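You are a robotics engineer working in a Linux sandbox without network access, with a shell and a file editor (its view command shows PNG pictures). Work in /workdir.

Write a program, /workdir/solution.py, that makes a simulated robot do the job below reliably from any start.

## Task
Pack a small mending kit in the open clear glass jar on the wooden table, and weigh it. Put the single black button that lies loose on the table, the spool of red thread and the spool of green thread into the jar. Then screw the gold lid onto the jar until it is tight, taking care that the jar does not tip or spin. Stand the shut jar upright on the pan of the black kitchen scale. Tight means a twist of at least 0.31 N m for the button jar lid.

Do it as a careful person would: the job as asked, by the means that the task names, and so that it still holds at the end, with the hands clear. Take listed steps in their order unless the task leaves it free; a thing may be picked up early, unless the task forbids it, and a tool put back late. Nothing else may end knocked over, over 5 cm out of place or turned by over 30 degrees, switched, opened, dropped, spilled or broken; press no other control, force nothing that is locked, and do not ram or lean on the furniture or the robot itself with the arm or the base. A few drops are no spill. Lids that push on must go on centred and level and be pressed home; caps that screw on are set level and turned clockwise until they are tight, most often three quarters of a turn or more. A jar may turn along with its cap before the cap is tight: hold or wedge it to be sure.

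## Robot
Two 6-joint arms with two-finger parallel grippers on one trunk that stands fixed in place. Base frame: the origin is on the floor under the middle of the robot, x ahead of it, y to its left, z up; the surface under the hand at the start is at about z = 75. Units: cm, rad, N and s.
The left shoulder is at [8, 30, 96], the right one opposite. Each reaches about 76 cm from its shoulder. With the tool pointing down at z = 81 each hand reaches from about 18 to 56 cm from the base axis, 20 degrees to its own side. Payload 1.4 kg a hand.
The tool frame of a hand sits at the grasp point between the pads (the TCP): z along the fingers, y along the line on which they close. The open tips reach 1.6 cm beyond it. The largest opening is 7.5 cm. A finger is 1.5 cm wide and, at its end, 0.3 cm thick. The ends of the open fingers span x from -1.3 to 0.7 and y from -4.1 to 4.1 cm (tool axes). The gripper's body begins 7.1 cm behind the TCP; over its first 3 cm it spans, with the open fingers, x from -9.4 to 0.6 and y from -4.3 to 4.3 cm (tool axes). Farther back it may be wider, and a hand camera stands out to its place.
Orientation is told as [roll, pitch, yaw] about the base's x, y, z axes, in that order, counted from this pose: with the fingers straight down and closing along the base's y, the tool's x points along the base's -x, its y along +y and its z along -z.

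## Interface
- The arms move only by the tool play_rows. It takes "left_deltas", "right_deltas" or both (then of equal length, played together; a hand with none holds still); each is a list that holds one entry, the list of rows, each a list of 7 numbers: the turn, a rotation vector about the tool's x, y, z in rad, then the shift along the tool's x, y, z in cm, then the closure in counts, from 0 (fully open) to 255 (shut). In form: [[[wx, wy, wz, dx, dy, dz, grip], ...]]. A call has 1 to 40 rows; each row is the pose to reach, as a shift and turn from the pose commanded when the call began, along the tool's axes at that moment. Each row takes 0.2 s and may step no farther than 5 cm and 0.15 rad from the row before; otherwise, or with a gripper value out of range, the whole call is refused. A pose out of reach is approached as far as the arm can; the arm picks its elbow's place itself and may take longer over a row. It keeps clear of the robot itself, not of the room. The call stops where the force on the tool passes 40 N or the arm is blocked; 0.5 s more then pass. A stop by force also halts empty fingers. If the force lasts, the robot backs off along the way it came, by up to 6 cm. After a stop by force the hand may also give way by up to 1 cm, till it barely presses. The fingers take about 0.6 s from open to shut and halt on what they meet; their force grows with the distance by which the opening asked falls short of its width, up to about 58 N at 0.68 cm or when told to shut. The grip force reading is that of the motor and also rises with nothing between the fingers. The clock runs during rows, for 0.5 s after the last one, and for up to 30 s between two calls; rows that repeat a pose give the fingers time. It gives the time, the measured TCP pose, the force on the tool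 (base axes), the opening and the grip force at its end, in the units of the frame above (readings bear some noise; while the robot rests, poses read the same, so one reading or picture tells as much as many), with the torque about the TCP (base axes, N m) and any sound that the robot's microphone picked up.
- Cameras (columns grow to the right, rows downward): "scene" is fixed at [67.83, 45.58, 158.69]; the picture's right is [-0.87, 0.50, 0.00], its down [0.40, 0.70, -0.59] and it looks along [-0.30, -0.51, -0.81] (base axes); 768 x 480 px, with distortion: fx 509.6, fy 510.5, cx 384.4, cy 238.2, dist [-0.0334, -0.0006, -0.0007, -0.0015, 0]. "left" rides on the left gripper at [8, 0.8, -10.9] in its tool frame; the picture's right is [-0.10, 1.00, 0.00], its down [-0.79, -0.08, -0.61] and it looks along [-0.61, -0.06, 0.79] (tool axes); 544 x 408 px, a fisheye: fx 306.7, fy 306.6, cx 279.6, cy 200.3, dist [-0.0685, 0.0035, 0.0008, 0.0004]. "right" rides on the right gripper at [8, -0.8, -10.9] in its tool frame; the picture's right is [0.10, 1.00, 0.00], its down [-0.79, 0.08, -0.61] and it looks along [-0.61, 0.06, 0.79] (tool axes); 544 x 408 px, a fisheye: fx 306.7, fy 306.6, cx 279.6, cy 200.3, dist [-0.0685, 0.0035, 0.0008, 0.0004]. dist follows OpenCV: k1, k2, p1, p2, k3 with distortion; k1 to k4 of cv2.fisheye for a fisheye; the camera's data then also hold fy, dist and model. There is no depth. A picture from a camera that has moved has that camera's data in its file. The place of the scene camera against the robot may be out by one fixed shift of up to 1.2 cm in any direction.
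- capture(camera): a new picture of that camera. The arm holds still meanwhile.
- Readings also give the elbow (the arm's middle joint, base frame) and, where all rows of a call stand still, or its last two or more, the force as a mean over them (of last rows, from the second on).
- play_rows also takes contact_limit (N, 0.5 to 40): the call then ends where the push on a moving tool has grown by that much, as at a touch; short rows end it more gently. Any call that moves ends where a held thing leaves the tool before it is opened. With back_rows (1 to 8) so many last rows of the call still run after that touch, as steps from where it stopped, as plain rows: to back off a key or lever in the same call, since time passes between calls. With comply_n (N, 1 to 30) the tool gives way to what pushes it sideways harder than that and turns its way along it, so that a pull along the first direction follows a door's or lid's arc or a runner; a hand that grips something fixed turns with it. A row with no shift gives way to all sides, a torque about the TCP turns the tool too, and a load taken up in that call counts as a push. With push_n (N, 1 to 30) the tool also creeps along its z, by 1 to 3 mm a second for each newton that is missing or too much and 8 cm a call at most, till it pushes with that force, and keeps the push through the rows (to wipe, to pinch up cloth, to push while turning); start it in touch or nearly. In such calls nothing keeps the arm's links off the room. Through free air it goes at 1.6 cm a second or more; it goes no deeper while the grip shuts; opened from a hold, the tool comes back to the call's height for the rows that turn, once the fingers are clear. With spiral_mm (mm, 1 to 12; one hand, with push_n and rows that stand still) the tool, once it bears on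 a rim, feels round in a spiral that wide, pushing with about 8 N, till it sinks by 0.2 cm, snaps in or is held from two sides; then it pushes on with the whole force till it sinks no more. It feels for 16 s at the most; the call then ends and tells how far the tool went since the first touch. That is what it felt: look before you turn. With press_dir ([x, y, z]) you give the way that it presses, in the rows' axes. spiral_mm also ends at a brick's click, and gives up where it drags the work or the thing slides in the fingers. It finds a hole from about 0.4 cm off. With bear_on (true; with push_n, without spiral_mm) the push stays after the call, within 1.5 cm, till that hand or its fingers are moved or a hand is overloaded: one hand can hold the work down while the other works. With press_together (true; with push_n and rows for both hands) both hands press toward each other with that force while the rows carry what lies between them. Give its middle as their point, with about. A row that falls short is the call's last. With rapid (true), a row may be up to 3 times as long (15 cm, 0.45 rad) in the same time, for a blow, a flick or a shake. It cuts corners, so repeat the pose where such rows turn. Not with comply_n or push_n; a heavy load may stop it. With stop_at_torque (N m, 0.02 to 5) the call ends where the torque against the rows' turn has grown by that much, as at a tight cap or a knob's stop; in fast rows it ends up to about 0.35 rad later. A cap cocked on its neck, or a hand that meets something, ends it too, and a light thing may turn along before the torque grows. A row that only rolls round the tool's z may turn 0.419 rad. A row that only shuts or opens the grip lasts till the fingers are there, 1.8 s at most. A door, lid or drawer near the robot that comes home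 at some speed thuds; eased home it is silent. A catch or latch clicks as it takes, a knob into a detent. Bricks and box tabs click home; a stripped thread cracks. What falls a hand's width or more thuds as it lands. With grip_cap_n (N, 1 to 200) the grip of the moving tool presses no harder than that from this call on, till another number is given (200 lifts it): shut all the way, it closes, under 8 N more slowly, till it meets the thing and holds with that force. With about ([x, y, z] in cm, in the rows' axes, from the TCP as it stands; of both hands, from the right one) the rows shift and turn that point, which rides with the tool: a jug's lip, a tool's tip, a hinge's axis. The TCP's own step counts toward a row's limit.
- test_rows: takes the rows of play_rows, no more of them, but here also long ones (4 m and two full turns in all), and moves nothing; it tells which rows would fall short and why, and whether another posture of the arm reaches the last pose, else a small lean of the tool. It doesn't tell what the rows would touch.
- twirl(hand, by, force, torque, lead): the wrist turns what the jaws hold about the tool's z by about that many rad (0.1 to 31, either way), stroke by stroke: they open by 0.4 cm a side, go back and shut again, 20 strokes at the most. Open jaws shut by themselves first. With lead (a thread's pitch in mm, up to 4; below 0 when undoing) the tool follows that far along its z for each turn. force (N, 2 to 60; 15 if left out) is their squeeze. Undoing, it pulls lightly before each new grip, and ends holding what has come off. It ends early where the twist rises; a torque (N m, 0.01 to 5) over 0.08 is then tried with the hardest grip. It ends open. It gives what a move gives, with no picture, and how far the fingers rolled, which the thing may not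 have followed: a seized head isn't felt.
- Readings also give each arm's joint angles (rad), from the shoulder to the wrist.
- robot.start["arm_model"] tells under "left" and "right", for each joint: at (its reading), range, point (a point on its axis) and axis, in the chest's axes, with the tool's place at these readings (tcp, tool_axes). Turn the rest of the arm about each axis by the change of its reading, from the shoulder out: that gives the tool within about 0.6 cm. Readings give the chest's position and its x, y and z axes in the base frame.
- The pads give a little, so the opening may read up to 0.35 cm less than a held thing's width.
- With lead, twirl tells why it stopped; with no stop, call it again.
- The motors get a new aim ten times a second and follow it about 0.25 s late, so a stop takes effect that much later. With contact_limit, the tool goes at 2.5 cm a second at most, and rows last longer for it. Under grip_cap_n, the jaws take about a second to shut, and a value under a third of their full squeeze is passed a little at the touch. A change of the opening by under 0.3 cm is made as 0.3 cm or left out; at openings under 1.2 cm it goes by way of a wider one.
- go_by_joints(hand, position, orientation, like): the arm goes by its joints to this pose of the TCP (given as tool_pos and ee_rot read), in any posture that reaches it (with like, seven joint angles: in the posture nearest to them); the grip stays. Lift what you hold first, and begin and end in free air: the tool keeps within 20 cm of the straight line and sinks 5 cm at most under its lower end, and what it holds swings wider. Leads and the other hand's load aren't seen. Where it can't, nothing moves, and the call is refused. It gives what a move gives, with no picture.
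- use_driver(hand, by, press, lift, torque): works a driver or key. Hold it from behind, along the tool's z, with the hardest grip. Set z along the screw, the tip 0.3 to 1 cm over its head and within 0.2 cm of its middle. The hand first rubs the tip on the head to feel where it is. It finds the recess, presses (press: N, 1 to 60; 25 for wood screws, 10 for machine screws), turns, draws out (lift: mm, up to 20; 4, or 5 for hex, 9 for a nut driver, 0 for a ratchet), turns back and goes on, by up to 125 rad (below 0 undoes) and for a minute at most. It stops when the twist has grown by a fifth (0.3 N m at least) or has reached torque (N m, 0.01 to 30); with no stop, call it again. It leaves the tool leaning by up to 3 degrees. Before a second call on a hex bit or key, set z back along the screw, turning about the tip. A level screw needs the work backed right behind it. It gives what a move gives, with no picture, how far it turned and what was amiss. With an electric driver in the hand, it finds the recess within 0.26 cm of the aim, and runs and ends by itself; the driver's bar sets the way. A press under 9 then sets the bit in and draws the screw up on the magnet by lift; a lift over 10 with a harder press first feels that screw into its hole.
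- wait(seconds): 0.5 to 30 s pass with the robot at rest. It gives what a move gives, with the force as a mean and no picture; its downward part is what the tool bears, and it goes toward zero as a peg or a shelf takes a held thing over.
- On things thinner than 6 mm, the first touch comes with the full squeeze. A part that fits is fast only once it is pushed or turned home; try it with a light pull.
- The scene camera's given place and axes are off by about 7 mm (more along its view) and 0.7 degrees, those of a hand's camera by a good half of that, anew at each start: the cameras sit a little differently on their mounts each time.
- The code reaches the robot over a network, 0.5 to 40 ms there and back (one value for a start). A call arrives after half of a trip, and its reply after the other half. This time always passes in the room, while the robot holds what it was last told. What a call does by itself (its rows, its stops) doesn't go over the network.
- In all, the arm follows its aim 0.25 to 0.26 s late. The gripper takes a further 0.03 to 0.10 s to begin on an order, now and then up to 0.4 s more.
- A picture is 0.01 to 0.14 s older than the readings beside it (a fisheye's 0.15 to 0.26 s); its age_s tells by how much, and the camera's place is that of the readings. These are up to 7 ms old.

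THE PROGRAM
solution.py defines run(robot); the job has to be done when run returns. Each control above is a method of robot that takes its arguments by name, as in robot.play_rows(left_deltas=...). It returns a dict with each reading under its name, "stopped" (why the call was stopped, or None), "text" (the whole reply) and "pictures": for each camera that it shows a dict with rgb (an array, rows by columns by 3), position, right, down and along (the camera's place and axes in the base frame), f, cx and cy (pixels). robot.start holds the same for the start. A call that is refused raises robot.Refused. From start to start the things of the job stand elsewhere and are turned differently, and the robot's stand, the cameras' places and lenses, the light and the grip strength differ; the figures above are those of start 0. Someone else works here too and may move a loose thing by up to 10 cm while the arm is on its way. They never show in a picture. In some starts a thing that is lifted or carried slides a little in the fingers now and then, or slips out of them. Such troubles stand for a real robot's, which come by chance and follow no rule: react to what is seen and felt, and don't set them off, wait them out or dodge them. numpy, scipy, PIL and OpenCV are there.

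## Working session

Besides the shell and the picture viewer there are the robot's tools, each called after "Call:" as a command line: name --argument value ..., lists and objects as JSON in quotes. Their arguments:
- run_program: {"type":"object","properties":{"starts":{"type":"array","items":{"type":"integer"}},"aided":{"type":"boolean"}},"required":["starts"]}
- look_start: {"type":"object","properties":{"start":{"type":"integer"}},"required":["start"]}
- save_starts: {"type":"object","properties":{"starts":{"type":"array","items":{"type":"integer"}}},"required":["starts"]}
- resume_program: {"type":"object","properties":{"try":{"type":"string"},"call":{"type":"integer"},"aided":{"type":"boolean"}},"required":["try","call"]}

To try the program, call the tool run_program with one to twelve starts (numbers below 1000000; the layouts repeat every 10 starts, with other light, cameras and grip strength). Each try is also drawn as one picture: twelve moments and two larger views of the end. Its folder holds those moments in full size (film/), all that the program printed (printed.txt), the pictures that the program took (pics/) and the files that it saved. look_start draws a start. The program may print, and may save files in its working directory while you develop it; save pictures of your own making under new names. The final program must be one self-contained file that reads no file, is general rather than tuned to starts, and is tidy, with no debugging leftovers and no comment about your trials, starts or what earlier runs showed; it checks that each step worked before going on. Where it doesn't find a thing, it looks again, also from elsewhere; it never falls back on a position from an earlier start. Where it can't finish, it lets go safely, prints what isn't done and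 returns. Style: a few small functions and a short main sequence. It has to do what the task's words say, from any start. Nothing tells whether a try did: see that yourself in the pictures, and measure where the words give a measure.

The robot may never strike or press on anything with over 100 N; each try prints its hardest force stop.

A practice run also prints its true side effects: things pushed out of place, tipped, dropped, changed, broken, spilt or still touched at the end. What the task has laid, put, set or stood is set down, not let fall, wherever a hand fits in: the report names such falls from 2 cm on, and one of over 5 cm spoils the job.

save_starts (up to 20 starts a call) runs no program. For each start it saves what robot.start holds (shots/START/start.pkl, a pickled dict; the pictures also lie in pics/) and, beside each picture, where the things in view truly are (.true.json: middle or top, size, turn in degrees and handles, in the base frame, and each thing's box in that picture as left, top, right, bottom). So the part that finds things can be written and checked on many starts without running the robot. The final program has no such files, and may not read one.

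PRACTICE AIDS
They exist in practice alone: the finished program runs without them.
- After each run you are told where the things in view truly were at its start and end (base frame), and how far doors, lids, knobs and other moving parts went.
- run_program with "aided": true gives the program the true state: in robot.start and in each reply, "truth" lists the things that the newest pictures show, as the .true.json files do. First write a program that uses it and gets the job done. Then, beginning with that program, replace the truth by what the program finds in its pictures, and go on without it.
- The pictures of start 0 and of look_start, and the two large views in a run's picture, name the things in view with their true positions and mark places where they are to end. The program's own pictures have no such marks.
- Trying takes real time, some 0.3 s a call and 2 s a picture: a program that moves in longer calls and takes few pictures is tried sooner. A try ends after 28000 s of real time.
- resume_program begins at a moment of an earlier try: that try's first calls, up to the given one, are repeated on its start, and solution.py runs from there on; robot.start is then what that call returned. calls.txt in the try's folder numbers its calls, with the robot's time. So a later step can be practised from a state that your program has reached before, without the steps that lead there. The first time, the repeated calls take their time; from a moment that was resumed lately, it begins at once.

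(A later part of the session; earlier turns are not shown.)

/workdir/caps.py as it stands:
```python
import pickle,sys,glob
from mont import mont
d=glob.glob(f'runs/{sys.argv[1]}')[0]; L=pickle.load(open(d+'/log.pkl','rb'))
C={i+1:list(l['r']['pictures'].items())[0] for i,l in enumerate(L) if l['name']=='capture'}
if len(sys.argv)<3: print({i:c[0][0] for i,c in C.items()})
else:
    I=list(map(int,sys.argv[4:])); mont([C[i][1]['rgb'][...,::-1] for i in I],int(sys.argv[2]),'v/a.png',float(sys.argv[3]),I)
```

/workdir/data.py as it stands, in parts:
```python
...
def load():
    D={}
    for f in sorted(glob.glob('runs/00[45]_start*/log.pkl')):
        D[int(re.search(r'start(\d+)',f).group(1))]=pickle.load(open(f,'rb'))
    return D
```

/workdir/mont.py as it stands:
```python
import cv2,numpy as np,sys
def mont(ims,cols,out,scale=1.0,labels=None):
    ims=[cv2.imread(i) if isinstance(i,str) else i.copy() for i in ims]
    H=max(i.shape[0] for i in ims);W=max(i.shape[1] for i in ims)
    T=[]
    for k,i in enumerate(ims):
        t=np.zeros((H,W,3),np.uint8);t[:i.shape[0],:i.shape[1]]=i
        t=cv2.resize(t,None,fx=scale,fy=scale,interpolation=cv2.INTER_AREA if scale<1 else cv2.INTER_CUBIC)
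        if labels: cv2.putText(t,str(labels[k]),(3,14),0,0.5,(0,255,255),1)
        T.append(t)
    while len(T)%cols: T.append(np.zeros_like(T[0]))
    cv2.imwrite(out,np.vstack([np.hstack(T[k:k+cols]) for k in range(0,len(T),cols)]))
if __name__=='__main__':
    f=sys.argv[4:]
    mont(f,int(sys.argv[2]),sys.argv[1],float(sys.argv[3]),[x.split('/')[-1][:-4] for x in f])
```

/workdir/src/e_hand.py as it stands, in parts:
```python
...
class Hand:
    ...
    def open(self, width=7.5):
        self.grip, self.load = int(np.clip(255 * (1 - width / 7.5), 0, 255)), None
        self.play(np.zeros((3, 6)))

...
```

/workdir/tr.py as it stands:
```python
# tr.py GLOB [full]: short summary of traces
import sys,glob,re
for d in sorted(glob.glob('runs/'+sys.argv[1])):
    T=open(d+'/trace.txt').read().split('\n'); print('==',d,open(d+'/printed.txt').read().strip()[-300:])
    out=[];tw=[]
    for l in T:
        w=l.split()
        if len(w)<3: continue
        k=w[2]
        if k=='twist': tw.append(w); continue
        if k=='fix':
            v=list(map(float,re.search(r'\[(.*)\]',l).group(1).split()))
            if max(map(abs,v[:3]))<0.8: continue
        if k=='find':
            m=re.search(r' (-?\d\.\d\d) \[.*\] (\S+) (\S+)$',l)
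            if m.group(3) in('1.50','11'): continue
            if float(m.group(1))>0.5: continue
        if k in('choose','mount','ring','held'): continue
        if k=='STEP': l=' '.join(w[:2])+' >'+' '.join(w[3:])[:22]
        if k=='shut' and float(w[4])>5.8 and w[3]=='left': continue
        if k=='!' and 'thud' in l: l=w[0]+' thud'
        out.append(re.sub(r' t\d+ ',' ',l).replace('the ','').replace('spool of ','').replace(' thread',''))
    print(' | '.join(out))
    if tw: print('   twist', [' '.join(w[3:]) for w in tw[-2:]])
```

Call:
run_program --starts '[0,2,4,5,7,8]' --aided true

```text
start 0: the program ran to its end; ended at 372 s after 272 calls; force stops 0; side effects: none; picture: runs/022_start0/film.png
truly, at the start (base frame, cm): button middle [29.3, -6.5, 75.2], turned 44.0 degrees; button jar middle [43.1, 1.0, 79.9], turned -104.0 degrees; thread spool middle [47.7, -27.2, 77.1], turned 169.0 degrees; thread spool middle [38.0, -19.4, 77.1], turned -147.0 degrees; kitchen scale pan top [69.8, 4.8, 76.8], turned -96.0 degrees; button middle [53.7, 24.0, 76.6], turned 116.0 degrees; button middle [54.3, 25.1, 76.2], turned 5.0 degrees; button middle [53.7, 24.0, 75.9], turned 180.0 degrees; button dish middle [55.0, 24.0, 77.1], turned -180.0 degrees; button middle [54.3, 22.9, 76.2], turned -69.0 degrees; button middle [55.7, 25.1, 76.6], turned 79.0 degrees; button middle [55.7, 22.9, 76.6], turned 42.0 degrees; button middle [56.3, 24.0, 76.2], turned -32.0 degrees; blank card middle [55.0, -38.0, 75.0], turned -102.0 degrees; blank card middle [56.2, -23.5, 75.0], turned -71.0 degrees; button jar lid middle [41.0, 10.0, 75.7], turned -180.0 degrees
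truly, at the end (base frame, cm): button middle [67.9, 7.6, 77.4], turned 46.0 degrees; button jar middle [67.0, 5.7, 81.7], turned -84.0 degrees; thread spool middle [66.7, 5.9, 79.5], turned -122.0 degrees; thread spool middle [66.7, 5.1, 83.8], turned -100.0 degrees; kitchen scale pan top [69.8, 4.8, 76.8], turned -96.0 degrees; button middle [53.7, 24.0, 76.6], turned 116.0 degrees; button middle [54.3, 25.1, 76.2], turned 5.0 degrees; blank card middle [55.0, -38.0, 75.0], turned -102.0 degrees; button dish middle [55.0, 24.0, 77.1], turned -180.0 degrees; button middle [54.3, 22.9, 76.2], turned -69.0 degrees; button middle [55.7, 25.1, 76.6], turned 79.0 degrees; button middle [55.7, 22.9, 76.6], turned 42.0 degrees; glue stick middle [57.0, -50.0, 79.8], turned -180.0 degrees; button middle [56.3, 24.0, 76.2], turned -32.0 degrees; blank card middle [56.2, -23.5, 75.0], turned -71.0 degrees
truly, parts that move: kitchen scale tare button slides from 0 (shut) to 2 (open) mm: -0 at the start, -0 to -0 on the way, -0 at the end; label printer power button slides from 0 (shut) to 2 (open) mm: -0 at the start, -0 to -0 on the way, -0 at the end

start 2: the program ran to its end; ended at 377 s after 275 calls; force stops 0; side effects: none; picture: runs/022_start2/film.png
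truly, at the start (base frame, cm): button middle [22.4, -21.6, 75.2], turned 33.0 degrees; button jar middle [41.3, -12.4, 79.9], turned 83.0 degrees; thread spool middle [27.6, -9.9, 77.1], turned -178.0 degrees; thread spool middle [30.9, -25.8, 77.1], turned -11.0 degrees; kitchen scale pan top [64.8, 4.8, 76.8], turned -96.0 degrees; button middle [48.7, 24.0, 76.6], turned 116.0 degrees; button middle [49.3, 25.1, 76.2], turned 5.0 degrees; button middle [48.7, 24.0, 75.9], turned 180.0 degrees; button dish middle [50.0, 24.0, 77.1], turned -180.0 degrees; button middle [50.7, 25.1, 76.6], turned 79.0 degrees; button middle [49.3, 22.9, 76.2], turned -69.0 degrees; button middle [50.7, 25.1, 75.9], turned -106.0 degrees; button middle [50.7, 22.9, 76.6], turned 42.0 degrees; button middle [51.3, 24.0, 76.2], turned -32.0 degrees; blank card middle [50.0, -38.0, 75.0], turned -102.0 degrees; blank card middle [51.2, -23.5, 75.0], turned -71.0 degrees
truly, at the end (base frame, cm): button middle [65.8, 5.0, 77.4], turned 63.0 degrees; button jar middle [64.8, 4.8, 81.7], turned 116.0 degrees; thread spool middle [63.3, 4.3, 79.5], turned -160.0 degrees; thread spool middle [65.2, 5.0, 83.7], turned 30.0 degrees; kitchen scale pan top [64.8, 4.8, 76.8], turned -96.0 degrees; blank card middle [50.0, -38.0, 75.0], turned -102.0 degrees; button middle [48.7, 24.0, 76.6], turned 116.0 degrees; glue stick middle [52.0, -50.0, 79.8], turned -180.0 degrees; button middle [49.3, 25.1, 76.2], turned 5.0 degrees; button dish middle [50.0, 24.0, 77.1], turned -180.0 degrees; button middle [49.3, 22.9, 76.2], turned -69.0 degrees; button middle [50.7, 25.1, 76.6], turned 79.0 degrees; button middle [50.7, 25.1, 75.9], turned -106.0 degrees; button middle [50.7, 22.9, 76.6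], turned 42.0 degrees; button middle [51.3, 24.0, 76.2], turned -32.0 degrees; blank card middle [51.2, -23.5, 75.0], turned -71.0 degrees
truly, parts that move: kitchen scale tare button slides from 0 (shut) to 2 (open) mm: -0 at the start, -0 to -0 on the way, -0 at the end; label printer power button slides from 0 (shut) to 2 (open) mm: -0 at the start, -0 to -0 on the way, -0 at the end

start 4: the program ran to its end; ended at 362 s after 263 calls; force stops 0; side effects: none; picture: runs/022_start4/film.png
truly, at the start (base frame, cm): button middle [37.1, -3.4, 75.2], turned -117.0 degrees; button jar middle [40.3, -10.2, 79.9], turned 172.0 degrees; thread spool middle [37.5, -20.5, 77.1], turned 94.0 degrees; thread spool middle [47.5, -20.5, 77.1], turned -18.0 degrees; kitchen scale pan top [69.8, 9.8, 76.8], turned -96.0 degrees; button middle [53.7, 29.0, 76.6], turned 116.0 degrees; button middle [53.7, 29.0, 75.9], turned 180.0 degrees; button middle [54.3, 30.1, 76.2], turned 5.0 degrees; button middle [54.3, 27.9, 76.2], turned -69.0 degrees; button dish middle [55.0, 29.0, 77.1], turned -180.0 degrees; button jar lid middle [41.0, 15.0, 75.7], turned -180.0 degrees; button middle [55.7, 30.1, 76.6], turned 79.0 degrees; button middle [55.7, 27.9, 76.6], turned 42.0 degrees; blank card middle [55.0, -33.0, 75.0], turned -102.0 degrees; button middle [56.3, 29.0, 76.2], turned -32.0 degrees; blank card middle [56.2, -18.5, 75.0], turned -71.0 degrees
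truly, at the end (base frame, cm): button jar middle [70.1, 9.6, 81.7], turned -153.0 degrees; thread spool middle [69.8, 9.4, 79.6], turned 133.0 degrees; thread spool middle [70.1, 10.2, 83.8], turned 8.0 degrees; kitchen scale pan top [69.8, 9.8, 76.8], turned -96.0 degrees; button middle [53.7, 29.0, 76.6], turned 116.0 degrees; button middle [54.3, 30.1, 76.2], turned 5.0 degrees; button dish middle [55.0, 29.0, 77.1], turned -180.0 degrees; button middle [54.3, 27.9, 76.2], turned -69.0 degrees; glue stick middle [57.0, -45.0, 79.8], turned -180.0 degrees; button middle [55.7, 30.1, 76.6], turned 79.0 degrees; blank card middle [55.0, -33.0, 75.0], turned -102.0 degrees; button middle [55.7, 27.9, 76.6], turned 42.0 degrees; button middle [56.3, 29.0, 76.2], turned -32.0 degrees; plotter pen middle [56.7, -51.4, 75.8], turned -103.0 degrees; blank card middle [56.2, -18.5, 75.0], turned -71.0 degrees
truly, parts that move: kitchen scale tare button slides from 0 (shut) to 2 (open) mm: -0 at the start, -0 to -0 on the way, -0 at the end; label printer power button slides from 0 (shut) to 2 (open) mm: -0 at the start, -0 to -0 on the way, -0 at the end

start 5: the program ran to its end; ended at 351 s after 251 calls; force stops 0; side effects: none; picture: runs/022_start5/film.png
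truly, at the start (base frame, cm): button middle [33.3, -20.7, 75.2], turned 94.0 degrees; button jar middle [35.5, -8.7, 79.9], turned 22.0 degrees; thread spool middle [49.5, -30.0, 77.1], turned -13.0 degrees; thread spool middle [31.6, -28.4, 77.1], turned -12.0 degrees; kitchen scale pan top [74.8, 4.8, 76.8], turned -96.0 degrees; button middle [58.7, 24.0, 76.6], turned 116.0 degrees; button middle [59.3, 25.1, 76.2], turned 5.0 degrees; button jar lid middle [46.0, 10.0, 75.7], turned -180.0 degrees; button dish middle [60.0, 24.0, 77.1], turned -180.0 degrees; button middle [59.3, 22.9, 76.2], turned -69.0 degrees; button middle [60.7, 25.1, 76.6], turned 79.0 degrees; blank card middle [60.0, -38.0, 75.0], turned -102.0 degrees; button middle [60.7, 25.1, 75.9], turned -106.0 degrees; button middle [60.7, 22.9, 76.6], turned 42.0 degrees; blank card middle [61.2, -23.5, 75.0], turned -71.0 degrees; button middle [61.3, 24.0, 76.2], turned -32.0 degrees
truly, at the end (base frame, cm): button middle [74.4, 6.5, 77.9], turned -178.0 degrees; button jar middle [72.3, 5.8, 81.7], turned 48.0 degrees; thread spool middle [72.5, 6.0, 79.3], turned 49.0 degrees; thread spool middle [72.8, 5.2, 83.6], turned 18.0 degrees; kitchen scale pan top [74.8, 4.8, 76.8], turned -96.0 degrees; button middle [58.7, 24.0, 76.6], turned 116.0 degrees; button middle [59.3, 25.1, 76.2], turned 5.0 degrees; blank card middle [60.0, -38.0, 75.0], turned -102.0 degrees; button dish middle [60.0, 24.0, 77.1], turned -180.0 degrees; button middle [59.3, 22.9, 76.2], turned -69.0 degrees
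truly, parts that move: kitchen scale tare button slides from 0 (shut) to 2 (open) mm: -0 at the start, -0 to -0 on the way, -0 at the end; label printer power button slides from 0 (shut) to 2 (open) mm: -0 at the start, -0 to -0 on the way, -0 at the end

start 7: the program ran to its end; ended at 208 s after 126 calls; force stops 0; side effects: none; picture: runs/022_start7/film.png
truly, at the start (base frame, cm): button middle [37.6, -11.6, 75.2], turned 77.0 degrees; button jar middle [37.8, -3.5, 79.9], turned -36.0 degrees; thread spool middle [47.6, -23.9, 77.1], turned 75.0 degrees; thread spool middle [40.9, -33.7, 77.1], turned 75.0 degrees; kitchen scale pan top [74.8, 4.8, 76.8], turned -96.0 degrees; button middle [58.7, 24.0, 76.6], turned 116.0 degrees; button middle [59.3, 25.1, 76.2], turned 5.0 degrees; button dish middle [60.0, 24.0, 77.1], turned -180.0 degrees; button middle [59.3, 22.9, 76.2], turned -69.0 degrees; button jar lid middle [46.0, 10.0, 75.7], turned -180.0 degrees; button middle [60.7, 25.1, 76.6], turned 79.0 degrees; button middle [60.7, 22.9, 76.6], turned 42.0 degrees; blank card middle [60.0, -38.0, 75.0], turned -102.0 degrees; button middle [61.3, 24.0, 76.2], turned -32.0 degrees; blank card middle [61.2, -23.5, 75.0], turned -71.0 degrees; glue stick middle [62.0, -50.0, 79.8], turned -180.0 degrees
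truly, at the end (base frame, cm): button middle [38.5, -8.8, 75.2], turned 78.0 degrees; button jar middle [37.8, -3.4, 79.9], turned -35.0 degrees; thread spool middle [47.6, -23.9, 77.1], turned 75.0 degrees; thread spool middle [40.9, -33.7, 77.1], turned 75.0 degrees; kitchen scale pan top [74.8, 4.8, 76.8], turned -96.0 degrees; button jar lid middle [46.0, 10.0, 75.7], turned -180.0 degrees; blank card middle [60.0, -38.0, 75.0], turned -102.0 degrees; button middle [58.7, 24.0, 76.6], turned 116.0 degrees; button middle [59.3, 25.1, 76.2], turned 5.0 degrees; button middle [58.7, 24.0, 75.9], turned 180.0 degrees; button dish middle [60.0, 24.0, 77.1], turned -180.0 degrees; glue stick middle [62.0, -50.0, 79.8], turned -180.0 degrees; button middle [59.3, 22.9, 76.2], turned -69.0 degrees; button middle [60.7, 25.1, 76.6], turned 79.0 degrees; button middle [60.7, 22.9, 76.6], turned 42.0 degrees; button middle [61.3, 24.0, 76.2], turned -32.0 degrees
truly, parts that move: kitchen scale tare button slides from 0 (shut) to 2 (open) mm: -0 at the start, -0 to -0 on the way, -0 at the end
Stopped: the button is not where it was. Not done: put the button into the jar; put the spool of red thread into the jar; put the spool of green thread into the jar; set the lid on the jar; screw it tight; stand the jar on the scale.

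start 8: the program ran to its end; ended at 362 s after 260 calls; force stops 0; side effects: none; picture: runs/022_start8/film.png
truly, at the start (base frame, cm): button middle [22.0, 7.5, 75.2], turned 132.0 degrees; button jar middle [35.1, 6.7, 79.9], turned -80.0 degrees; thread spool middle [31.7, -23.3, 77.1], turned -35.0 degrees; thread spool middle [22.4, -17.2, 77.1], turned -28.0 degrees; kitchen scale pan top [64.8, 14.8, 76.8], turned -96.0 degrees; button middle [48.7, 34.0, 76.6], turned 116.0 degrees; button middle [49.3, 32.9, 76.2], turned -69.0 degrees; button middle [48.7, 34.0, 75.9], turned 180.0 degrees; button dish middle [50.0, 34.0, 77.1], turned -180.0 degrees; button middle [49.3, 35.1, 76.2], turned 5.0 degrees; button jar lid middle [36.0, 20.0, 75.7], turned -180.0 degrees; button middle [50.7, 32.9, 76.6], turned 42.0 degrees; blank card middle [50.0, -28.0, 75.0], turned -102.0 degrees; button middle [50.7, 35.1, 76.6], turned 79.0 degrees; button middle [51.3, 34.0, 76.2], turned -32.0 degrees; glue stick middle [52.0, -40.0, 79.8], turned -180.0 degrees
truly, at the end (base frame, cm): button middle [64.4, 15.2, 77.4], turned -158.0 degrees; button jar middle [64.9, 15.0, 81.7], turned -64.0 degrees; thread spool middle [65.9, 14.8, 78.6], turned -11.0 degrees; thread spool middle [63.6, 15.2, 80.9], turned -30.0 degrees; kitchen scale pan top [64.8, 14.8, 76.8], turned -96.0 degrees; button middle [48.7, 34.0, 76.6], turned 116.0 degrees; button middle [49.3, 35.1, 76.2], turned 5.0 degrees; button middle [49.3, 32.9, 76.2], turned -69.0 degrees; button dish middle [50.0, 34.0, 77.1], turned -180.0 degrees; glue stick middle [52.0, -40.0, 79.8], turned -180.0 degrees; button middle [50.7, 35.1, 76.6], turned 79.0 degrees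; button middle [50.7, 32.9, 76.6], turned 42.0 degrees; button middle [51.3, 34.0, 76.2], turned -32.0 degrees; blank card middle [50.0, -28.0, 75.0], turned -102.0 degrees; plotter pen middle [51.7, -46.4, 75.8], turned -103.0 degrees; plotter pen middle [52.9, -54.6, 75.8], turned 96.0 degrees
truly, parts that move: kitchen scale tare button slides from 0 (shut) to 2 (open) mm: -0 at the start, -0 to -0 on the way, -0 at the end; label printer power button slides from 0 (shut) to 2 (open) mm: -0 at the start, -0 to -0 on the way, -0 at the end
```

```bash
cd /workdir; cp -r src src_v3; python3 tr.py '022*'; grep -v ' fix ' runs/022_start7/trace.txt | sed -n '8,40p'
```

```text
== runs/022_start0 
#0 >find things | #9 fix left [1.15 -1.09 0.37 0.30 -1.85 0.49] 0.79 | #19 fix right [1.97 -2.00 -1.52 -1.52 1.81 0.60] 0.79 | #23 fix right [-0.20 1.10 0.48 0.74 0.93 0.68] 0.66 | #23 fix right [-0.57 0.03 0.97 -0.04 0.06 0.09] 0.00 | #23 >put button into th | #39 touch right -0.16 2 [-0.10 -2.00 8.00] | #40 shut right 2.07 21.60 | #48 mouth 0.77 [0.07 0.06 -0.15] | #54 thud | #58 inside button 1.00 | #58 >put red t | #74 shut right 2.69 22.40 | #82 mouth 0.63 [-0.09 -0.03 -0.07] | #92 greenness [-0.27 -0.18 -0.01 0.07 0.09] | #92 inside red 1.00 | #92 >put green | #104 shut right 2.69 21.80 | #112 mouth 0.67 [0.08 0.12 -0.23] | #122 greenness [-0.28 -0.18 -0.01 0.24 0.27] | #122 inside green 1.00 | #122 >set lid on jar | #134 sight 0.53 [-0.32 0.24 0.53] | #158 shut right 7.08 57.80 | #165 lid 0.48 [-0.89 0.04 2.52] 12 TRUE [-0.1, 0.8, 7.2] tilt 12 jar 0 | #167 lid 0.57 [-0.91 0.03 2.15] 13 TRUE [-0.2, 0.8, 6.9] tilt 12 jar 0 | #173 lid 0.50 [0.22 -0.01 0.11] 0 TRUE [0.1, -0.1, 4.8] tilt 2 jar 2 | #174 >screw it tight | #178 sight 0.71 [-0.20 0.08 -0.31] | #190 lid 0.59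 [0.18 -0.04 0.06] 0 TRUE [0.1, -0.1, 4.7] tilt 1 jar 1 | #203 lid 0.61 [0.18 -0.02 -0.00] 0 TRUE [0.1, -0.1, 4.6] tilt 1 jar 1 | #216 lid 0.60 [0.19 -0.03 -0.05] 0 TRUE [0.0, 0.0, 4.6] tilt 1 jar 1 | #229 lid 0.63 [0.19 -0.03 -0.12] 0 TRUE [0.1, -0.1, 4.5] tilt 1 jar 1 | #243 lid 0.61 [0.17 -0.02 -0.17] 0 TRUE [0.1, -0.1, 4.6] tilt 1 jar 1 | #246 >stand jar on s | #255 carry 2.72 TRUE [0.0, 0.0, 4.5] tilt 1 jar 1 | #256 carry 1.62 TRUE [0.0, 0.0, 4.5] tilt 0 jar 0 | #257 carry 1.70 TRUE [0.1, 0.0, 4.5] tilt 1 jar 1 | #258 carry 1.63 TRUE [0.1, -0.1, 4.5] tilt 2 jar 2 | #266 touch left -0.03 2 [0.60 -0.70 -1.00]
   twist ['268 -0.02 0.48 -0.44 [-3.90 -0.20 1.30]', '272 -0.02 0.59 -0.43 [-3.90 -0.90 0.50]']
== runs/022_start2 
#0 >find things | #9 fix left [1.24 0.47 -0.52 -0.14 -2.77 3.03] 0.78 | #13 fix left [-0.23 -1.10 0.23 -0.60 0.66 -0.39] 0.79 | #23 >put button into th | #40 touch right -0.08 2 [-1.90 0.20 11.90] | #41 shut right 2.07 23.80 | #50 mouth 0.64 [-0.10 -0.04 0.22] | #52 thud | #56 inside button 0.00 | #77 >put red t | #89 shut right 2.70 24.00 | #97 mouth 0.65 [-0.16 -0.11 0.15] | #104 greenness [-0.27 -0.22 0.00 0.10 0.11] | #104 inside red 1.00 | #104 >put green | #117 shut right 2.70 24.20 | #125 mouth 0.69 [-0.14 -0.11 0.21] | #132 greenness [-0.28 -0.22 0.01 0.58 0.62] | #132 inside green 1.00 | #132 >set lid on jar | #148 shut right 6.88 50.10 | #158 sight 0.60 [-0.21 0.18 0.20] | #168 lid 0.63 [-0.85 0.04 2.43] 12 TRUE [0.0, 0.8, 7.1] tilt 11 jar 0 | #172 lid 0.66 [-0.81 -0.06 2.05] 12 TRUE [-0.1, 0.7, 6.8] tilt 11 jar 0 | #178 lid 0.57 [0.11 0.03 0.08] 0 TRUE [0.0, -0.1, 4.8] tilt 1 jar 1 | #179 >screw it tight | #183 sight 0.81 [-0.14 -0.30 -0.39] | #196 lid 0.64 [0.10 0.01 0.01] 0 TRUE [0.0, 0.0, 4.8] tilt 1 jar 1 | #209 lid 0.63 [0.09 0.01 -0.06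] 0 TRUE [0.1, -0.1, 4.7] tilt 1 jar 1 | #221 lid 0.64 [0.08 -0.00 -0.12] 0 TRUE [-0.1, -0.1, 4.6] tilt 1 jar 1 | #233 lid 0.64 [0.08 0.00 -0.19] 0 TRUE [0.0, -0.1, 4.6] tilt 1 jar 1 | #246 lid 0.63 [0.08 0.03 -0.26] 0 TRUE [0.0, -0.1, 4.5] tilt 0 jar 0 | #250 >stand jar on s | #259 carry 2.95 TRUE [-0.1, 0.1, 4.5] tilt 2 jar 2 | #260 carry 1.56 TRUE [-0.1, 0.1, 4.5] tilt 1 jar 1 | #261 carry 1.59 TRUE [-0.1, 0.0, 4.5] tilt 1 jar 1 | #262 carry 1.60 TRUE [0.1, 0.0, 4.5] tilt 1 jar 1 | #269 touch left 0.13 2 [-1.20 -1.40 -0.40]
   twist ['264 -0.06 0.44 -0.42 [-3.40 1.20 0.20]', '268 -0.06 0.56 -0.46 [-5.10 0.10 0.30]']
== runs/022_start4 
#0 >find things | #19 fix right [-0.78 -0.86 0.04 -1.45 -0.32 4.88] 0.79 | #23 >put button into th | #39 touch right -0.29 2 [-0.10 -0.10 4.70] | #40 shut right 2.05 21.50 | #49 mouth 0.63 [-0.01 0.04 0.17] | #52 thud | #56 inside button 1.00 | #56 >put red t | #70 shut right 2.65 21.90 | #79 mouth 0.94 [0.03 -0.02 -0.03] | #86 greenness [-0.56 -0.53 -0.02 0.08 0.09] | #86 inside red 1.00 | #86 >put green | #99 shut right 2.70 20.20 | #108 mouth 0.77 [-0.01 0.00 -0.08] | #117 greenness [-0.56 -0.51 -0.01 0.59 0.60] | #117 inside green 1.00 | #117 >set lid on jar | #132 shut right 6.94 55.00 | #142 sight 0.62 [0.13 0.09 0.03] | #154 lid 0.68 [-0.95 0.16 2.42] 12 TRUE [0.0, 0.9, 7.2] tilt 11 jar 0 | #156 lid 0.69 [-1.02 0.08 2.28] 12 TRUE [-0.1, 0.9, 7.0] tilt 11 jar 0 | #162 lid 0.60 [0.16 0.03 0.05] 0 TRUE [0.0, -0.1, 4.8] tilt 2 jar 2 | #163 >screw it tight | #167 sight 0.79 [0.06 -0.07 -0.47] | #181 lid 0.63 [0.13 -0.01 -0.00] 0 TRUE [0.0, -0.1, 4.7] tilt 1 jar 1 | #193 lid 0.65 [0.13 -0.02 -0.04] 0 TRUE [0.0, -0.1, 4.6] tilt 1 jar 1 | #206 lid 0.63 [0.12 -0.02 -0.13] 0 TRUE [0.0, -0.1, 4.6] tilt 1 jar 1 | #218 lid 0.62 [0.08 -0.03 -0.18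] 0 TRUE [0.0, -0.1, 4.6] tilt 1 jar 1 | #231 lid 0.63 [0.11 -0.02 -0.20] 0 TRUE [0.0, 0.0, 4.5] tilt 1 jar 1 | #234 >stand jar on s | #243 carry 2.85 TRUE [0.0, 0.1, 4.5] tilt 1 jar 1 | #244 carry 1.65 TRUE [0.0, 0.1, 4.5] tilt 1 jar 1 | #245 carry 1.67 TRUE [0.0, 0.1, 4.5] tilt 1 jar 1 | #246 carry 1.57 TRUE [0.1, 0.0, 4.5] tilt 1 jar 1 | #257 touch left -0.32 2 [-4.80 1.70 2.00]
   twist ['268 -0.03 0.42 -0.40 [0.10 -3.20 0.60]', '272 -0.03 0.51 -0.51 [-3.30 0.30 -1.20]']
== runs/022_start5 
#0 >find things | #9 fix left [0.92 0.60 -0.83 0.60 -5.82 -1.67] 0.78 | #19 fix right [1.39 0.13 -0.50 -4.05 2.75 0.09] 0.80 | #23 >put button into th | #40 touch right -0.50 2 [-1.70 -0.50 8.50] | #41 shut right 2.06 21.40 | #49 mouth 0.87 [0.03 -0.03 -0.07] | #52 thud | #56 inside button 1.00 | #56 >put red t | #68 shut right 2.69 22.50 | #77 mouth 0.71 [0.08 0.02 -0.17] | #84 greenness [-0.39 -0.36 -0.02 0.09 0.10] | #84 inside red 1.00 | #84 >put green | #96 shut right 2.70 22.40 | #106 mouth 0.67 [0.10 0.05 -0.11] | #112 greenness [-0.40 -0.36 0.00 0.59 0.61] | #112 inside green 1.00 | #112 >set lid on jar | #126 shut right 7.06 58.30 | #137 sight 0.61 [-0.26 0.06 0.59] | #148 lid 0.60 [-0.93 0.43 2.44] 12 TRUE [0.2, 0.9, 7.2] tilt 11 jar 0 | #150 lid 0.64 [-1.01 0.03 2.11] 12 TRUE [-0.2, 0.9, 6.9] tilt 11 jar 0 | #156 lid 0.59 [0.12 0.02 0.00] 0 TRUE [0.0, -0.1, 4.7] tilt 1 jar 1 | #157 >screw it tight | #160 sight 0.78 [0.15 0.01 -0.32] | #172 lid 0.64 [0.11 0.01 -0.03] 0 TRUE [0.0, -0.1, 4.8] tilt 1 jar 1 | #184 lid 0.64 [0.11 0.02 -0.10] 0 TRUE [0.1, -0.1, 4.7] tilt 1 jar 1 | #197 lid 0.63 [0.17 -0.02 -0.11] 0 TRUE [0.0, -0.1, 4.6] tilt 1 jar 1 | #210 lid 0.63 [0.10 0.01 -0.24] 0 TRUE [0.0, -0.1, 4.6] tilt 1 jar 1 | #223 lid 0.62 [0.12 0.01 -0.25] 0 TRUE [0.0, -0.1, 4.6]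 tilt 1 jar 1 | #226 >stand jar on s | #235 carry 2.85 TRUE [0.0, 0.1, 4.5] tilt 1 jar 1 | #236 carry 1.84 TRUE [0.0, 0.1, 4.5] tilt 1 jar 1 | #237 carry 1.67 TRUE [0.0, 0.0, 4.5] tilt 1 jar 1 | #238 carry 1.76 TRUE [0.1, 0.0, 4.5] tilt 1 jar 1 | #245 touch left 0.45 2 [-8.20 1.80 -0.10] | #251 find shut jar 0.49 [72.83 6.52 86.95] None 3
   twist ['268 -0.01 0.49 -0.45 [-3.10 -0.30 1.00]', '272 -0.01 0.47 -0.53 [-3.10 0.20 -0.30]']
== runs/022_start7 Stopped: the button is not where it was. Not done: put the button into the jar; put the spool of red thread into the jar; put the spool of green thread into the jar; set the lid on the jar; screw it tight; stand the jar on the scale.
#0 >find things | #9 fix left [-1.54 0.73 -0.08 -2.03 -0.59 0.79] 0.79 | #19 fix right [-1.06 0.39 -0.05 1.15 -0.72 2.25] 0.80 | #23 >put button into th | #37 touch right 0.26 2 [-3.10 -2.50 8.10] | #38 shut right 0.00 30.20 | #40 FAILED fingers missed button | #46 FAILED button keeps moving | #61 touch right 0.27 2 [-3.00 -2.00 6.40] | #62 shut right 0.00 8.30 | #64 FAILED fingers missed button | #74 find button 0.05 [36.53 -7.72 75.35] None 1 | #74 FAILED button is not where it was | #78 find button 0.40 [37.43 -8.50 75.35] None 2.50 | #83 find button 0.14 [37.14 -8.08 75.35] None 1 | #83 FAILED button is not where it was | #88 find button 0.45 [37.45 -8.31 75.35] None 2.50 | #94 find button 0.13 [37.19 -8.15 75.35] None 1 | #94 FAILED button is not where it was | #98 find button 0.36 [37.31 -8.53 75.35] None 2.50 | #98 find button 0.36 [37.37 -8.52 75.35] None 12 | #124 find button 0.11 [37.01 -8.11 75.35] None 1 | #124 FAILED button is not where it was
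== runs/022_start8 
#0 >find things | #9 fix left [-1.50 -0.12 -0.10 -0.65 -3.47 3.23] 0.78 | #19 fix right [-1.56 0.52 -0.04 -1.06 -1.86 -2.44] 0.79 | #23 >put button into th | #42 touch right -0.10 2 [-1.40 -2.60 4.30] | #43 shut right 2.08 22.70 | #51 mouth 0.81 [-0.06 -0.10 0.18] | #54 thud | #58 inside button 1.00 | #58 >put red t | #70 shut right 2.70 22.60 | #78 mouth 0.63 [-0.03 -0.08 0.09] | #87 greenness [-0.54 -0.48 -0.01 0.07 0.09] | #87 inside red 1.00 | #87 >put green | #100 shut right 2.70 22.90 | #108 mouth 0.63 [-0.02 -0.09 0.02] | #116 greenness [-0.53 -0.40 -0.02 0.24 0.37] | #116 inside green 1.00 | #116 >set lid on jar | #119 ! as far as arm can: row 8 (row 8: joint 4 at its end (1 is at shoulder); short by 0.3 cm and 0.052 rad) | #137 shut right 7.05 57.10 | #147 sight 0.53 [-0.07 0.03 -0.05] | #157 lid 0.63 [-0.86 0.11 2.76] 12 TRUE [-0.3, 0.7, 7.5] tilt 12 jar 0 | #160 lid 0.66 [-0.88 0.08 2.12] 14 TRUE [-0.3, 0.7, 6.8] tilt 13 jar 0 | #166 lid 0.54 [0.10 -0.03 0.01] 0 TRUE [0.0, -0.1, 4.7] tilt 1 jar 1 | #167 >screw it tight | #170 sight 0.72 [-0.10 -0.21 -0.09] | #182 lid 0.61 [0.08 -0.01 -0.04] 0 TRUE [0.0, -0.1, 4.8] tilt 1 jar 1 | #195 lid 0.61 [0.06 -0.02 -0.13] 0 TRUE [0.0, 0.0, 4.7] tilt 1 jar 1 | #207 lid 0.59 [0.05 -0.03 -0.20] 0 TRUE [0.0, 0.0, 4.6] tilt 1 jar 1 | #219 lid 0.60 [0.04 -0.01 -0.26] 0 TRUE [0.0, 0.0, 4.6] tilt 0 jar 0 | #232 lid 0.58 [0.04 -0.01 -0.30] 0 TRUE [0.0, 0.0, 4.5] tilt 0 jar 0 | #235 >stand jar on s | #243 carry 2.59 TRUE [0.0, 0.1, 4.5] tilt 1 jar 1 | #244 carry 1.79 TRUE [0.0, 0.0, 4.5] tilt 1 jar 1 | #245 carry 1.77 TRUE [0.0, 0.0, 4.5] tilt 0 jar 0 | #246 carry 1.75 TRUE [0.0, -0.1, 4.5] tilt 1 jar 1 | #254 touch left 0.09 2 [-4.00 1.10 0.40]
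   twist ['264 -0.01 0.45 -0.42 [-3.40 -1.90 1.40]', '268 -0.01 0.57 -0.55 [-3.70 -1.30 0.20]']
#23 t30 find the lid 0.77 [45.11 10.56 76.45] None 32
#23 t30 STEP put the button into the jar
#24 t30 choose 1.57 [71.69 45.00]
#29 t58 find the spool of red thread 0.00 [47.20 -24.30 77.15] None 1.50
#29 t58 find the spool of red thread 0.00 [56.70 -14.80 77.15] None 11
#29 t58 find the spool of green thread 0.00 [40.31 -34.24 77.15] None 1.50
#29 t58 find the spool of green thread 0.00 [49.81 -24.74 77.15] None 11
#29 t58 find the jar 0.81 [36.74 -2.86 83.20] None 1.50
#29 t58 find the button 0.92 [36.51 -11.31 75.35] None 2.50
#30 t58 choose 1.57 [71.49 45.00]
#33 t63 find the button 0.58 [36.36 -11.61 75.35] None 1
#37 t68 touch right 0.26 2 [-3.10 -2.50 8.10]
#38 t71 shut right 0.00 30.20
#40 t75 FAILED the fingers missed the button
#41 t75 choose 1.48 [61.20 45.00]
#46 t82 find the spool of red thread 0.33 [46.70 -23.61 77.15] None 1.50
#46 t82 find the spool of red thread 0.33 [46.70 -23.61 77.15] None 11
#46 t82 find the spool of green thread 0.00 [40.31 -34.24 77.15] None 1.50
#46 t82 find the spool of green thread 0.00 [49.81 -24.74 77.15] None 11
#46 t82 find the jar 0.62 [36.81 -2.83 83.20] None 1.50
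#46 t82 find the button 0.90 [37.26 -9.57 75.35] None 2.50
#46 t82 FAILED the button keeps moving
#47 t82 choose 2.24 [-76.84 -5.00]
#50 t90 find the spool of red thread 0.54 [46.33 -23.33 77.15] None 1.50
#50 t90 find the spool of green thread 0.00 [40.31 -34.24 77.15] None 1.50
#50 t90 find the spool of green thread 0.00 [49.81 -24.74 77.15] None 11
#50 t90 find the jar 0.52 [36.89 -3.05 83.20] None 1.50
#50 t90 find the button 0.89 [37.21 -9.53 75.35] None 2.50
#51 t90 choose 2.75 [93.25 45.00]
#55 t102 find the button 0.64 [37.21 -9.95 75.35] None 1
#61 t108 touch right 0.27 2 [-3.00 -2.00 6.40]
#62 t112 shut right 0.00 8.30
#64 t115 FAILED the fingers missed the button
```

View /workdir/runs/022_start0/film.png

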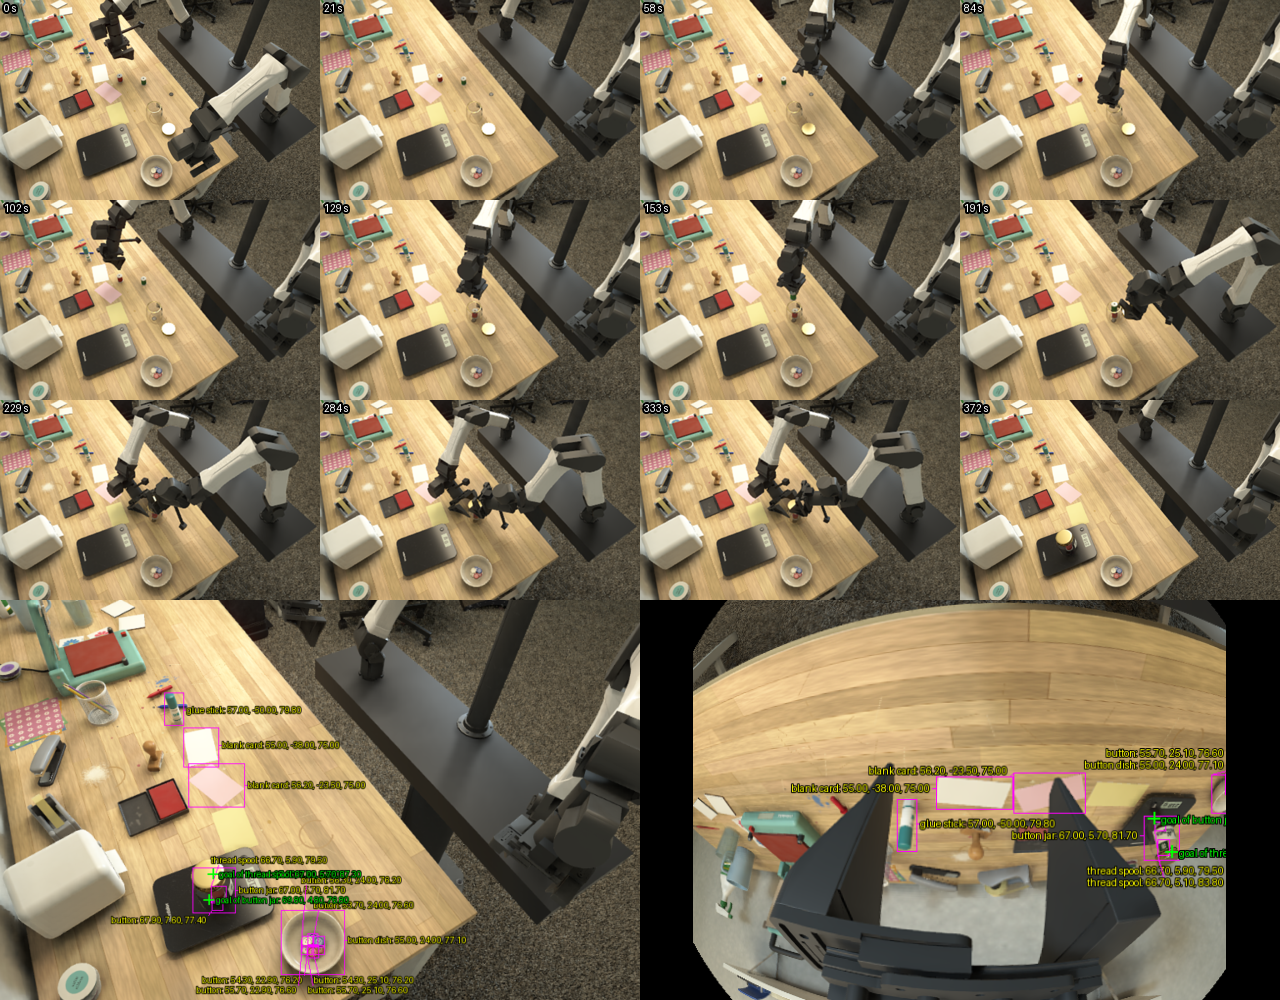

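```bash
cd /workdir && grep -h "scale" runs/022_start*/trace.txt | grep find; python3 caps.py 022_start7; python3 caps.py 022_start7 2 1.2 29 33 55 74; grep -n "choose\|shut" runs/016_start7/trace.txt | head -5
```

```text
#251 t341 find the scale 0.68 [69.18 4.00 76.80] -6.11 25
#259 t355 find the scale 0.60 [69.31 3.82 76.80] -5.00 2.40
#255 t346 find the scale 0.74 [64.07 5.60 76.80] -6.67 25
#263 t361 find the scale 0.64 [64.07 5.60 76.80] -5.56 2.40
#239 t325 find the scale 0.69 [67.44 9.87 76.80] -5.56 25
#247 t342 find the scale 0.53 [67.84 9.96 76.80] -4.44 2.40
#231 t316 find the scale 0.70 [73.67 6.27 76.80] -6.11 25
#239 t334 find the scale 0.67 [73.58 6.04 76.80] -3.89 2.40
#240 t331 find the scale 0.70 [61.76 16.04 76.80] -5.56 25
#247 t345 find the scale 0.57 [61.84 15.91 76.80] -5.00 2.40
{5: 's', 9: 'l', 13: 'l', 19: 'r', 23: 'r', 29: 'r', 33: 'r', 46: 'r', 50: 'r', 55: 'r', 70: 'r', 74: 'r', 78: 'r', 83: 'r', 88: 'r', 94: 'r', 98: 'r', 102: 'r', 106: 'r', 112: 'l', 116: 'l', 119: 's', 124: 'r'}
16:#20 t46 choose 1.57 2.34 [71.72 45]
24:#24 t51 choose 1.53 1.95 [61.53 45]
26:#32 t63 shut right 2.05 21.40
27:#34 t65 choose 0.00 6.72 []
30:#38 t69 choose 0.00 6.56 []
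```

View /workdir/v/a.png

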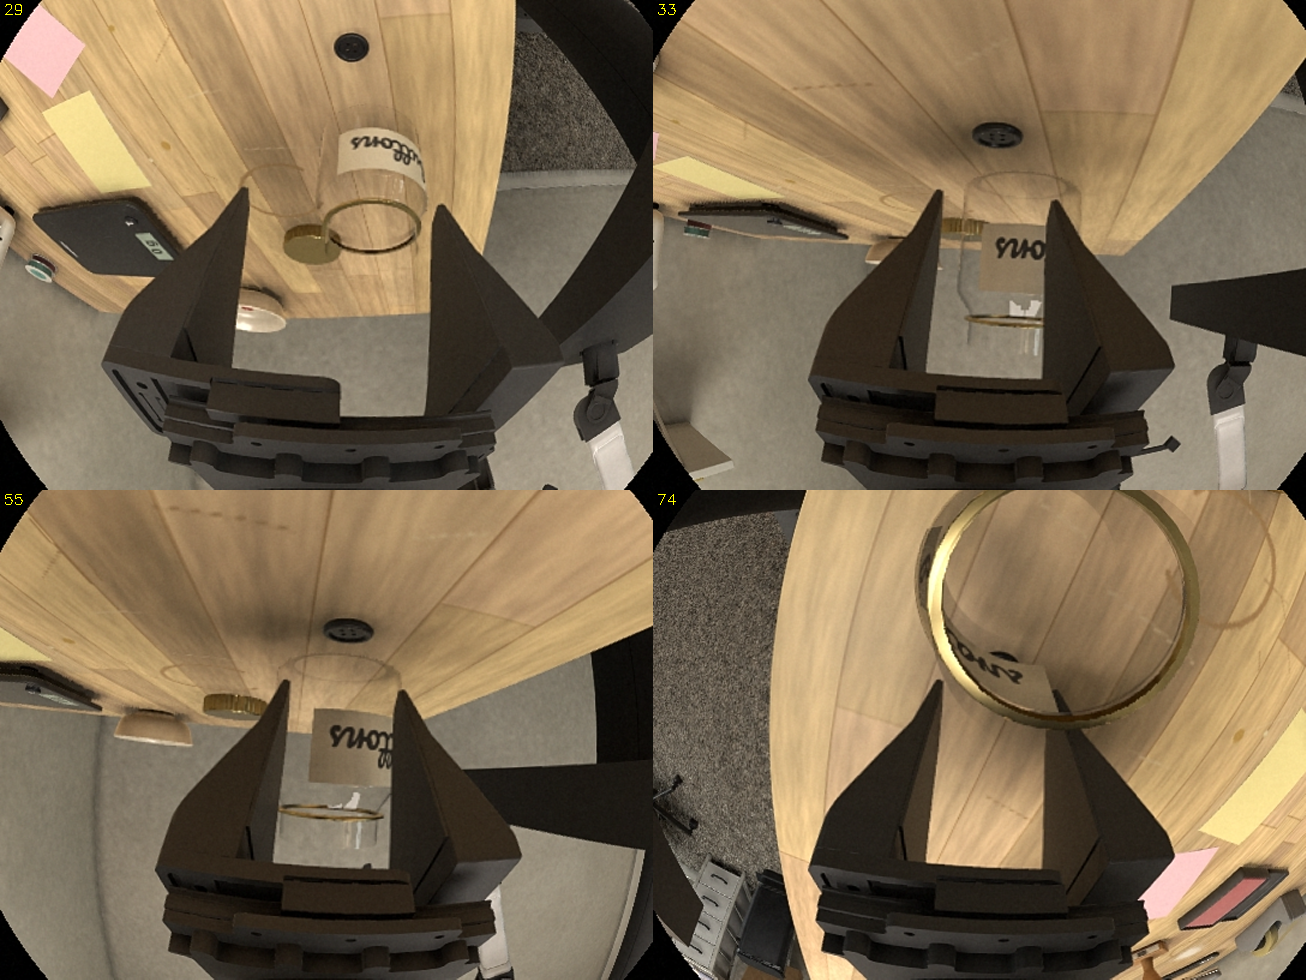

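```bash
cd /workdir && grep -h "find the button" runs/022_start2/trace.txt runs/019_start0/trace.txt; for s in 0 2 4 5 8; do grep -h "choose" runs/022_start$s/trace.txt | cut -d' ' -f4- | tr '\n' '|'; echo; done; python3 - <<'E'
import pickle,numpy as np
np.set_printoptions(precision=2,suppress=True)
for s,n in((5,245),(0,266),(4,257)):
    L=pickle.load(open(f'runs/022_start{s}/log.pkl','rb')); r=L[n-1]['r']; print(r['left_joint angles'],r['left_tool_pos'],r['left_ee_rot'])
print(np.array(pickle.load(open('runs/022_start5/start.pkl','rb'))['arm_model']['left']['range']).T)
E
python3 caps.py 022_start2 2 1.0 56 50; cp v/a.png v/b.png;  python3 caps.py 022_start0 1 1.5 259
```

```text
#23 t30 find the button 0.80 [22.93 -20.73 75.35] None 32
#30 t59 find the button 0.95 [22.84 -20.99 75.35] None 2.50
#34 t64 find the button 0.94 [22.93 -20.98 75.35] None 1
#77 t118 find the button 0.72 [43.09 -12.11 75.35] None 42
#23 t30 find the button 0.89 [30.81 -7.63 75.35] None 32
#29 t56 find the button 0.91 [30.78 -7.64 75.35] None 2.50
#33 t61 find the button 0.90 [30.74 -7.63 75.35] None 1
#65 t103 find the button 0.88 [30.00 -8.08 75.35] None 42
#71 t111 find the button 0.92 [29.95 -8.06 75.35] None 2.50
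#75 t117 find the button 0.90 [29.99 -8.08 75.35] None 1
0.00 [42.07 15.00]|0.00 [42.02 15.00]|0.00 [37.71 15.34]|0.00 [37.81 15.34]|0.00 [2.27 20.00]|0.00 [2.40 20.00]|0.00 [37.81 19.89]|0.00 [37.80 19.89]|0.00 [16.12 20.00]|0.00 [16.03 20.00]|0.00 [37.80 19.66]|0.00 [37.80 19.66]|0.29 [-50.06 45.00]|0.29 [-50.15 45.00]|
1.08 [28.66 -5.00]|1.04 [28.11 -5.00]|0.00 [26.76 -5.23]|0.00 [26.82 -5.23]|0.14 [52.86 20.00]|0.14 [53.20 20.00]|0.00 [26.80 20.07]|0.00 [26.83 20.07]|0.15 [20.25 20.00]|0.16 [20.45 20.00]|0.00 [26.83 20.05]|0.00 [26.86 20.05]|0.00 [-31.88 45.00]|0.00 [-31.94 45.00]|
1.38 [90.84 -5.00]|1.38 [90.77 -5.00]|0.00 [30.14 -5.37]|0.00 [30.16 -5.37]|0.67 [17.03 40.00]|0.67 [16.91 40.00]|0.00 [30.26 40.38]|0.00 [30.18 40.38]|0.00 [13.02 20.00]|0.00 [13.06 20.00]|0.00 [30.25 19.94]|0.00 [30.14 19.94]|0.00 [-23.86 45.00]|0.00 [-23.75 45.00]|
0.57 [-8.88 15.00]|0.76 [-8.97 15.00]|0.00 [36.78 15.02]|0.00 [36.81 15.02]|0.00 [1.80 20.00]|0.00 [2.21 20.00]|0.00 [36.81 20.17]|0.00 [36.75 20.17]|0.00 [6.87 20.00]|0.00 [6.98 20.00]|0.00 [36.81 19.79]|0.00 [36.79 19.79]|0.00 [-24.98 45.00]|0.00 [-24.94 45.00]|
3.76 [38.95 5.00]|4.06 [-1.19 5.00]|0.00 [53.14 5.05]|0.00 [53.23 5.05]|0.29 [36.42 20.00]|0.29 [36.65 20.00]|0.00 [53.23 19.48]|0.00 [53.19 19.48]|0.76 [11.14 10.00]|0.76 [11.33 10.00]|0.00 [53.46 9.93]|0.00 [53.24 9.93]|0.00 [-18.12 45.00]|0.00 [-17.85 45.00]|
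[0.328, 1.206, 0.0, 0.853, -0.063, 1.511, 0.031] [72.99, 6.0, 85.38] [-0.131, -1.143, -0.251]
[0.37, 0.951, 0.0, 1.351, -0.358, 1.548, -0.002] [67.88, 5.59, 86.62] [-0.016, -1.197, -0.377]
[0.328, 0.976, 0.0, 1.333, -0.419, 1.618, -0.033] [70.15, 9.15, 87.08] [0.15, -1.248, -0.437]
[[-2.58 -1.54  0.    0.03 -1.54  0.03 -2.06]
 [ 3.02  2.06  0.    3.05  1.54  3.11  2.06]]
```

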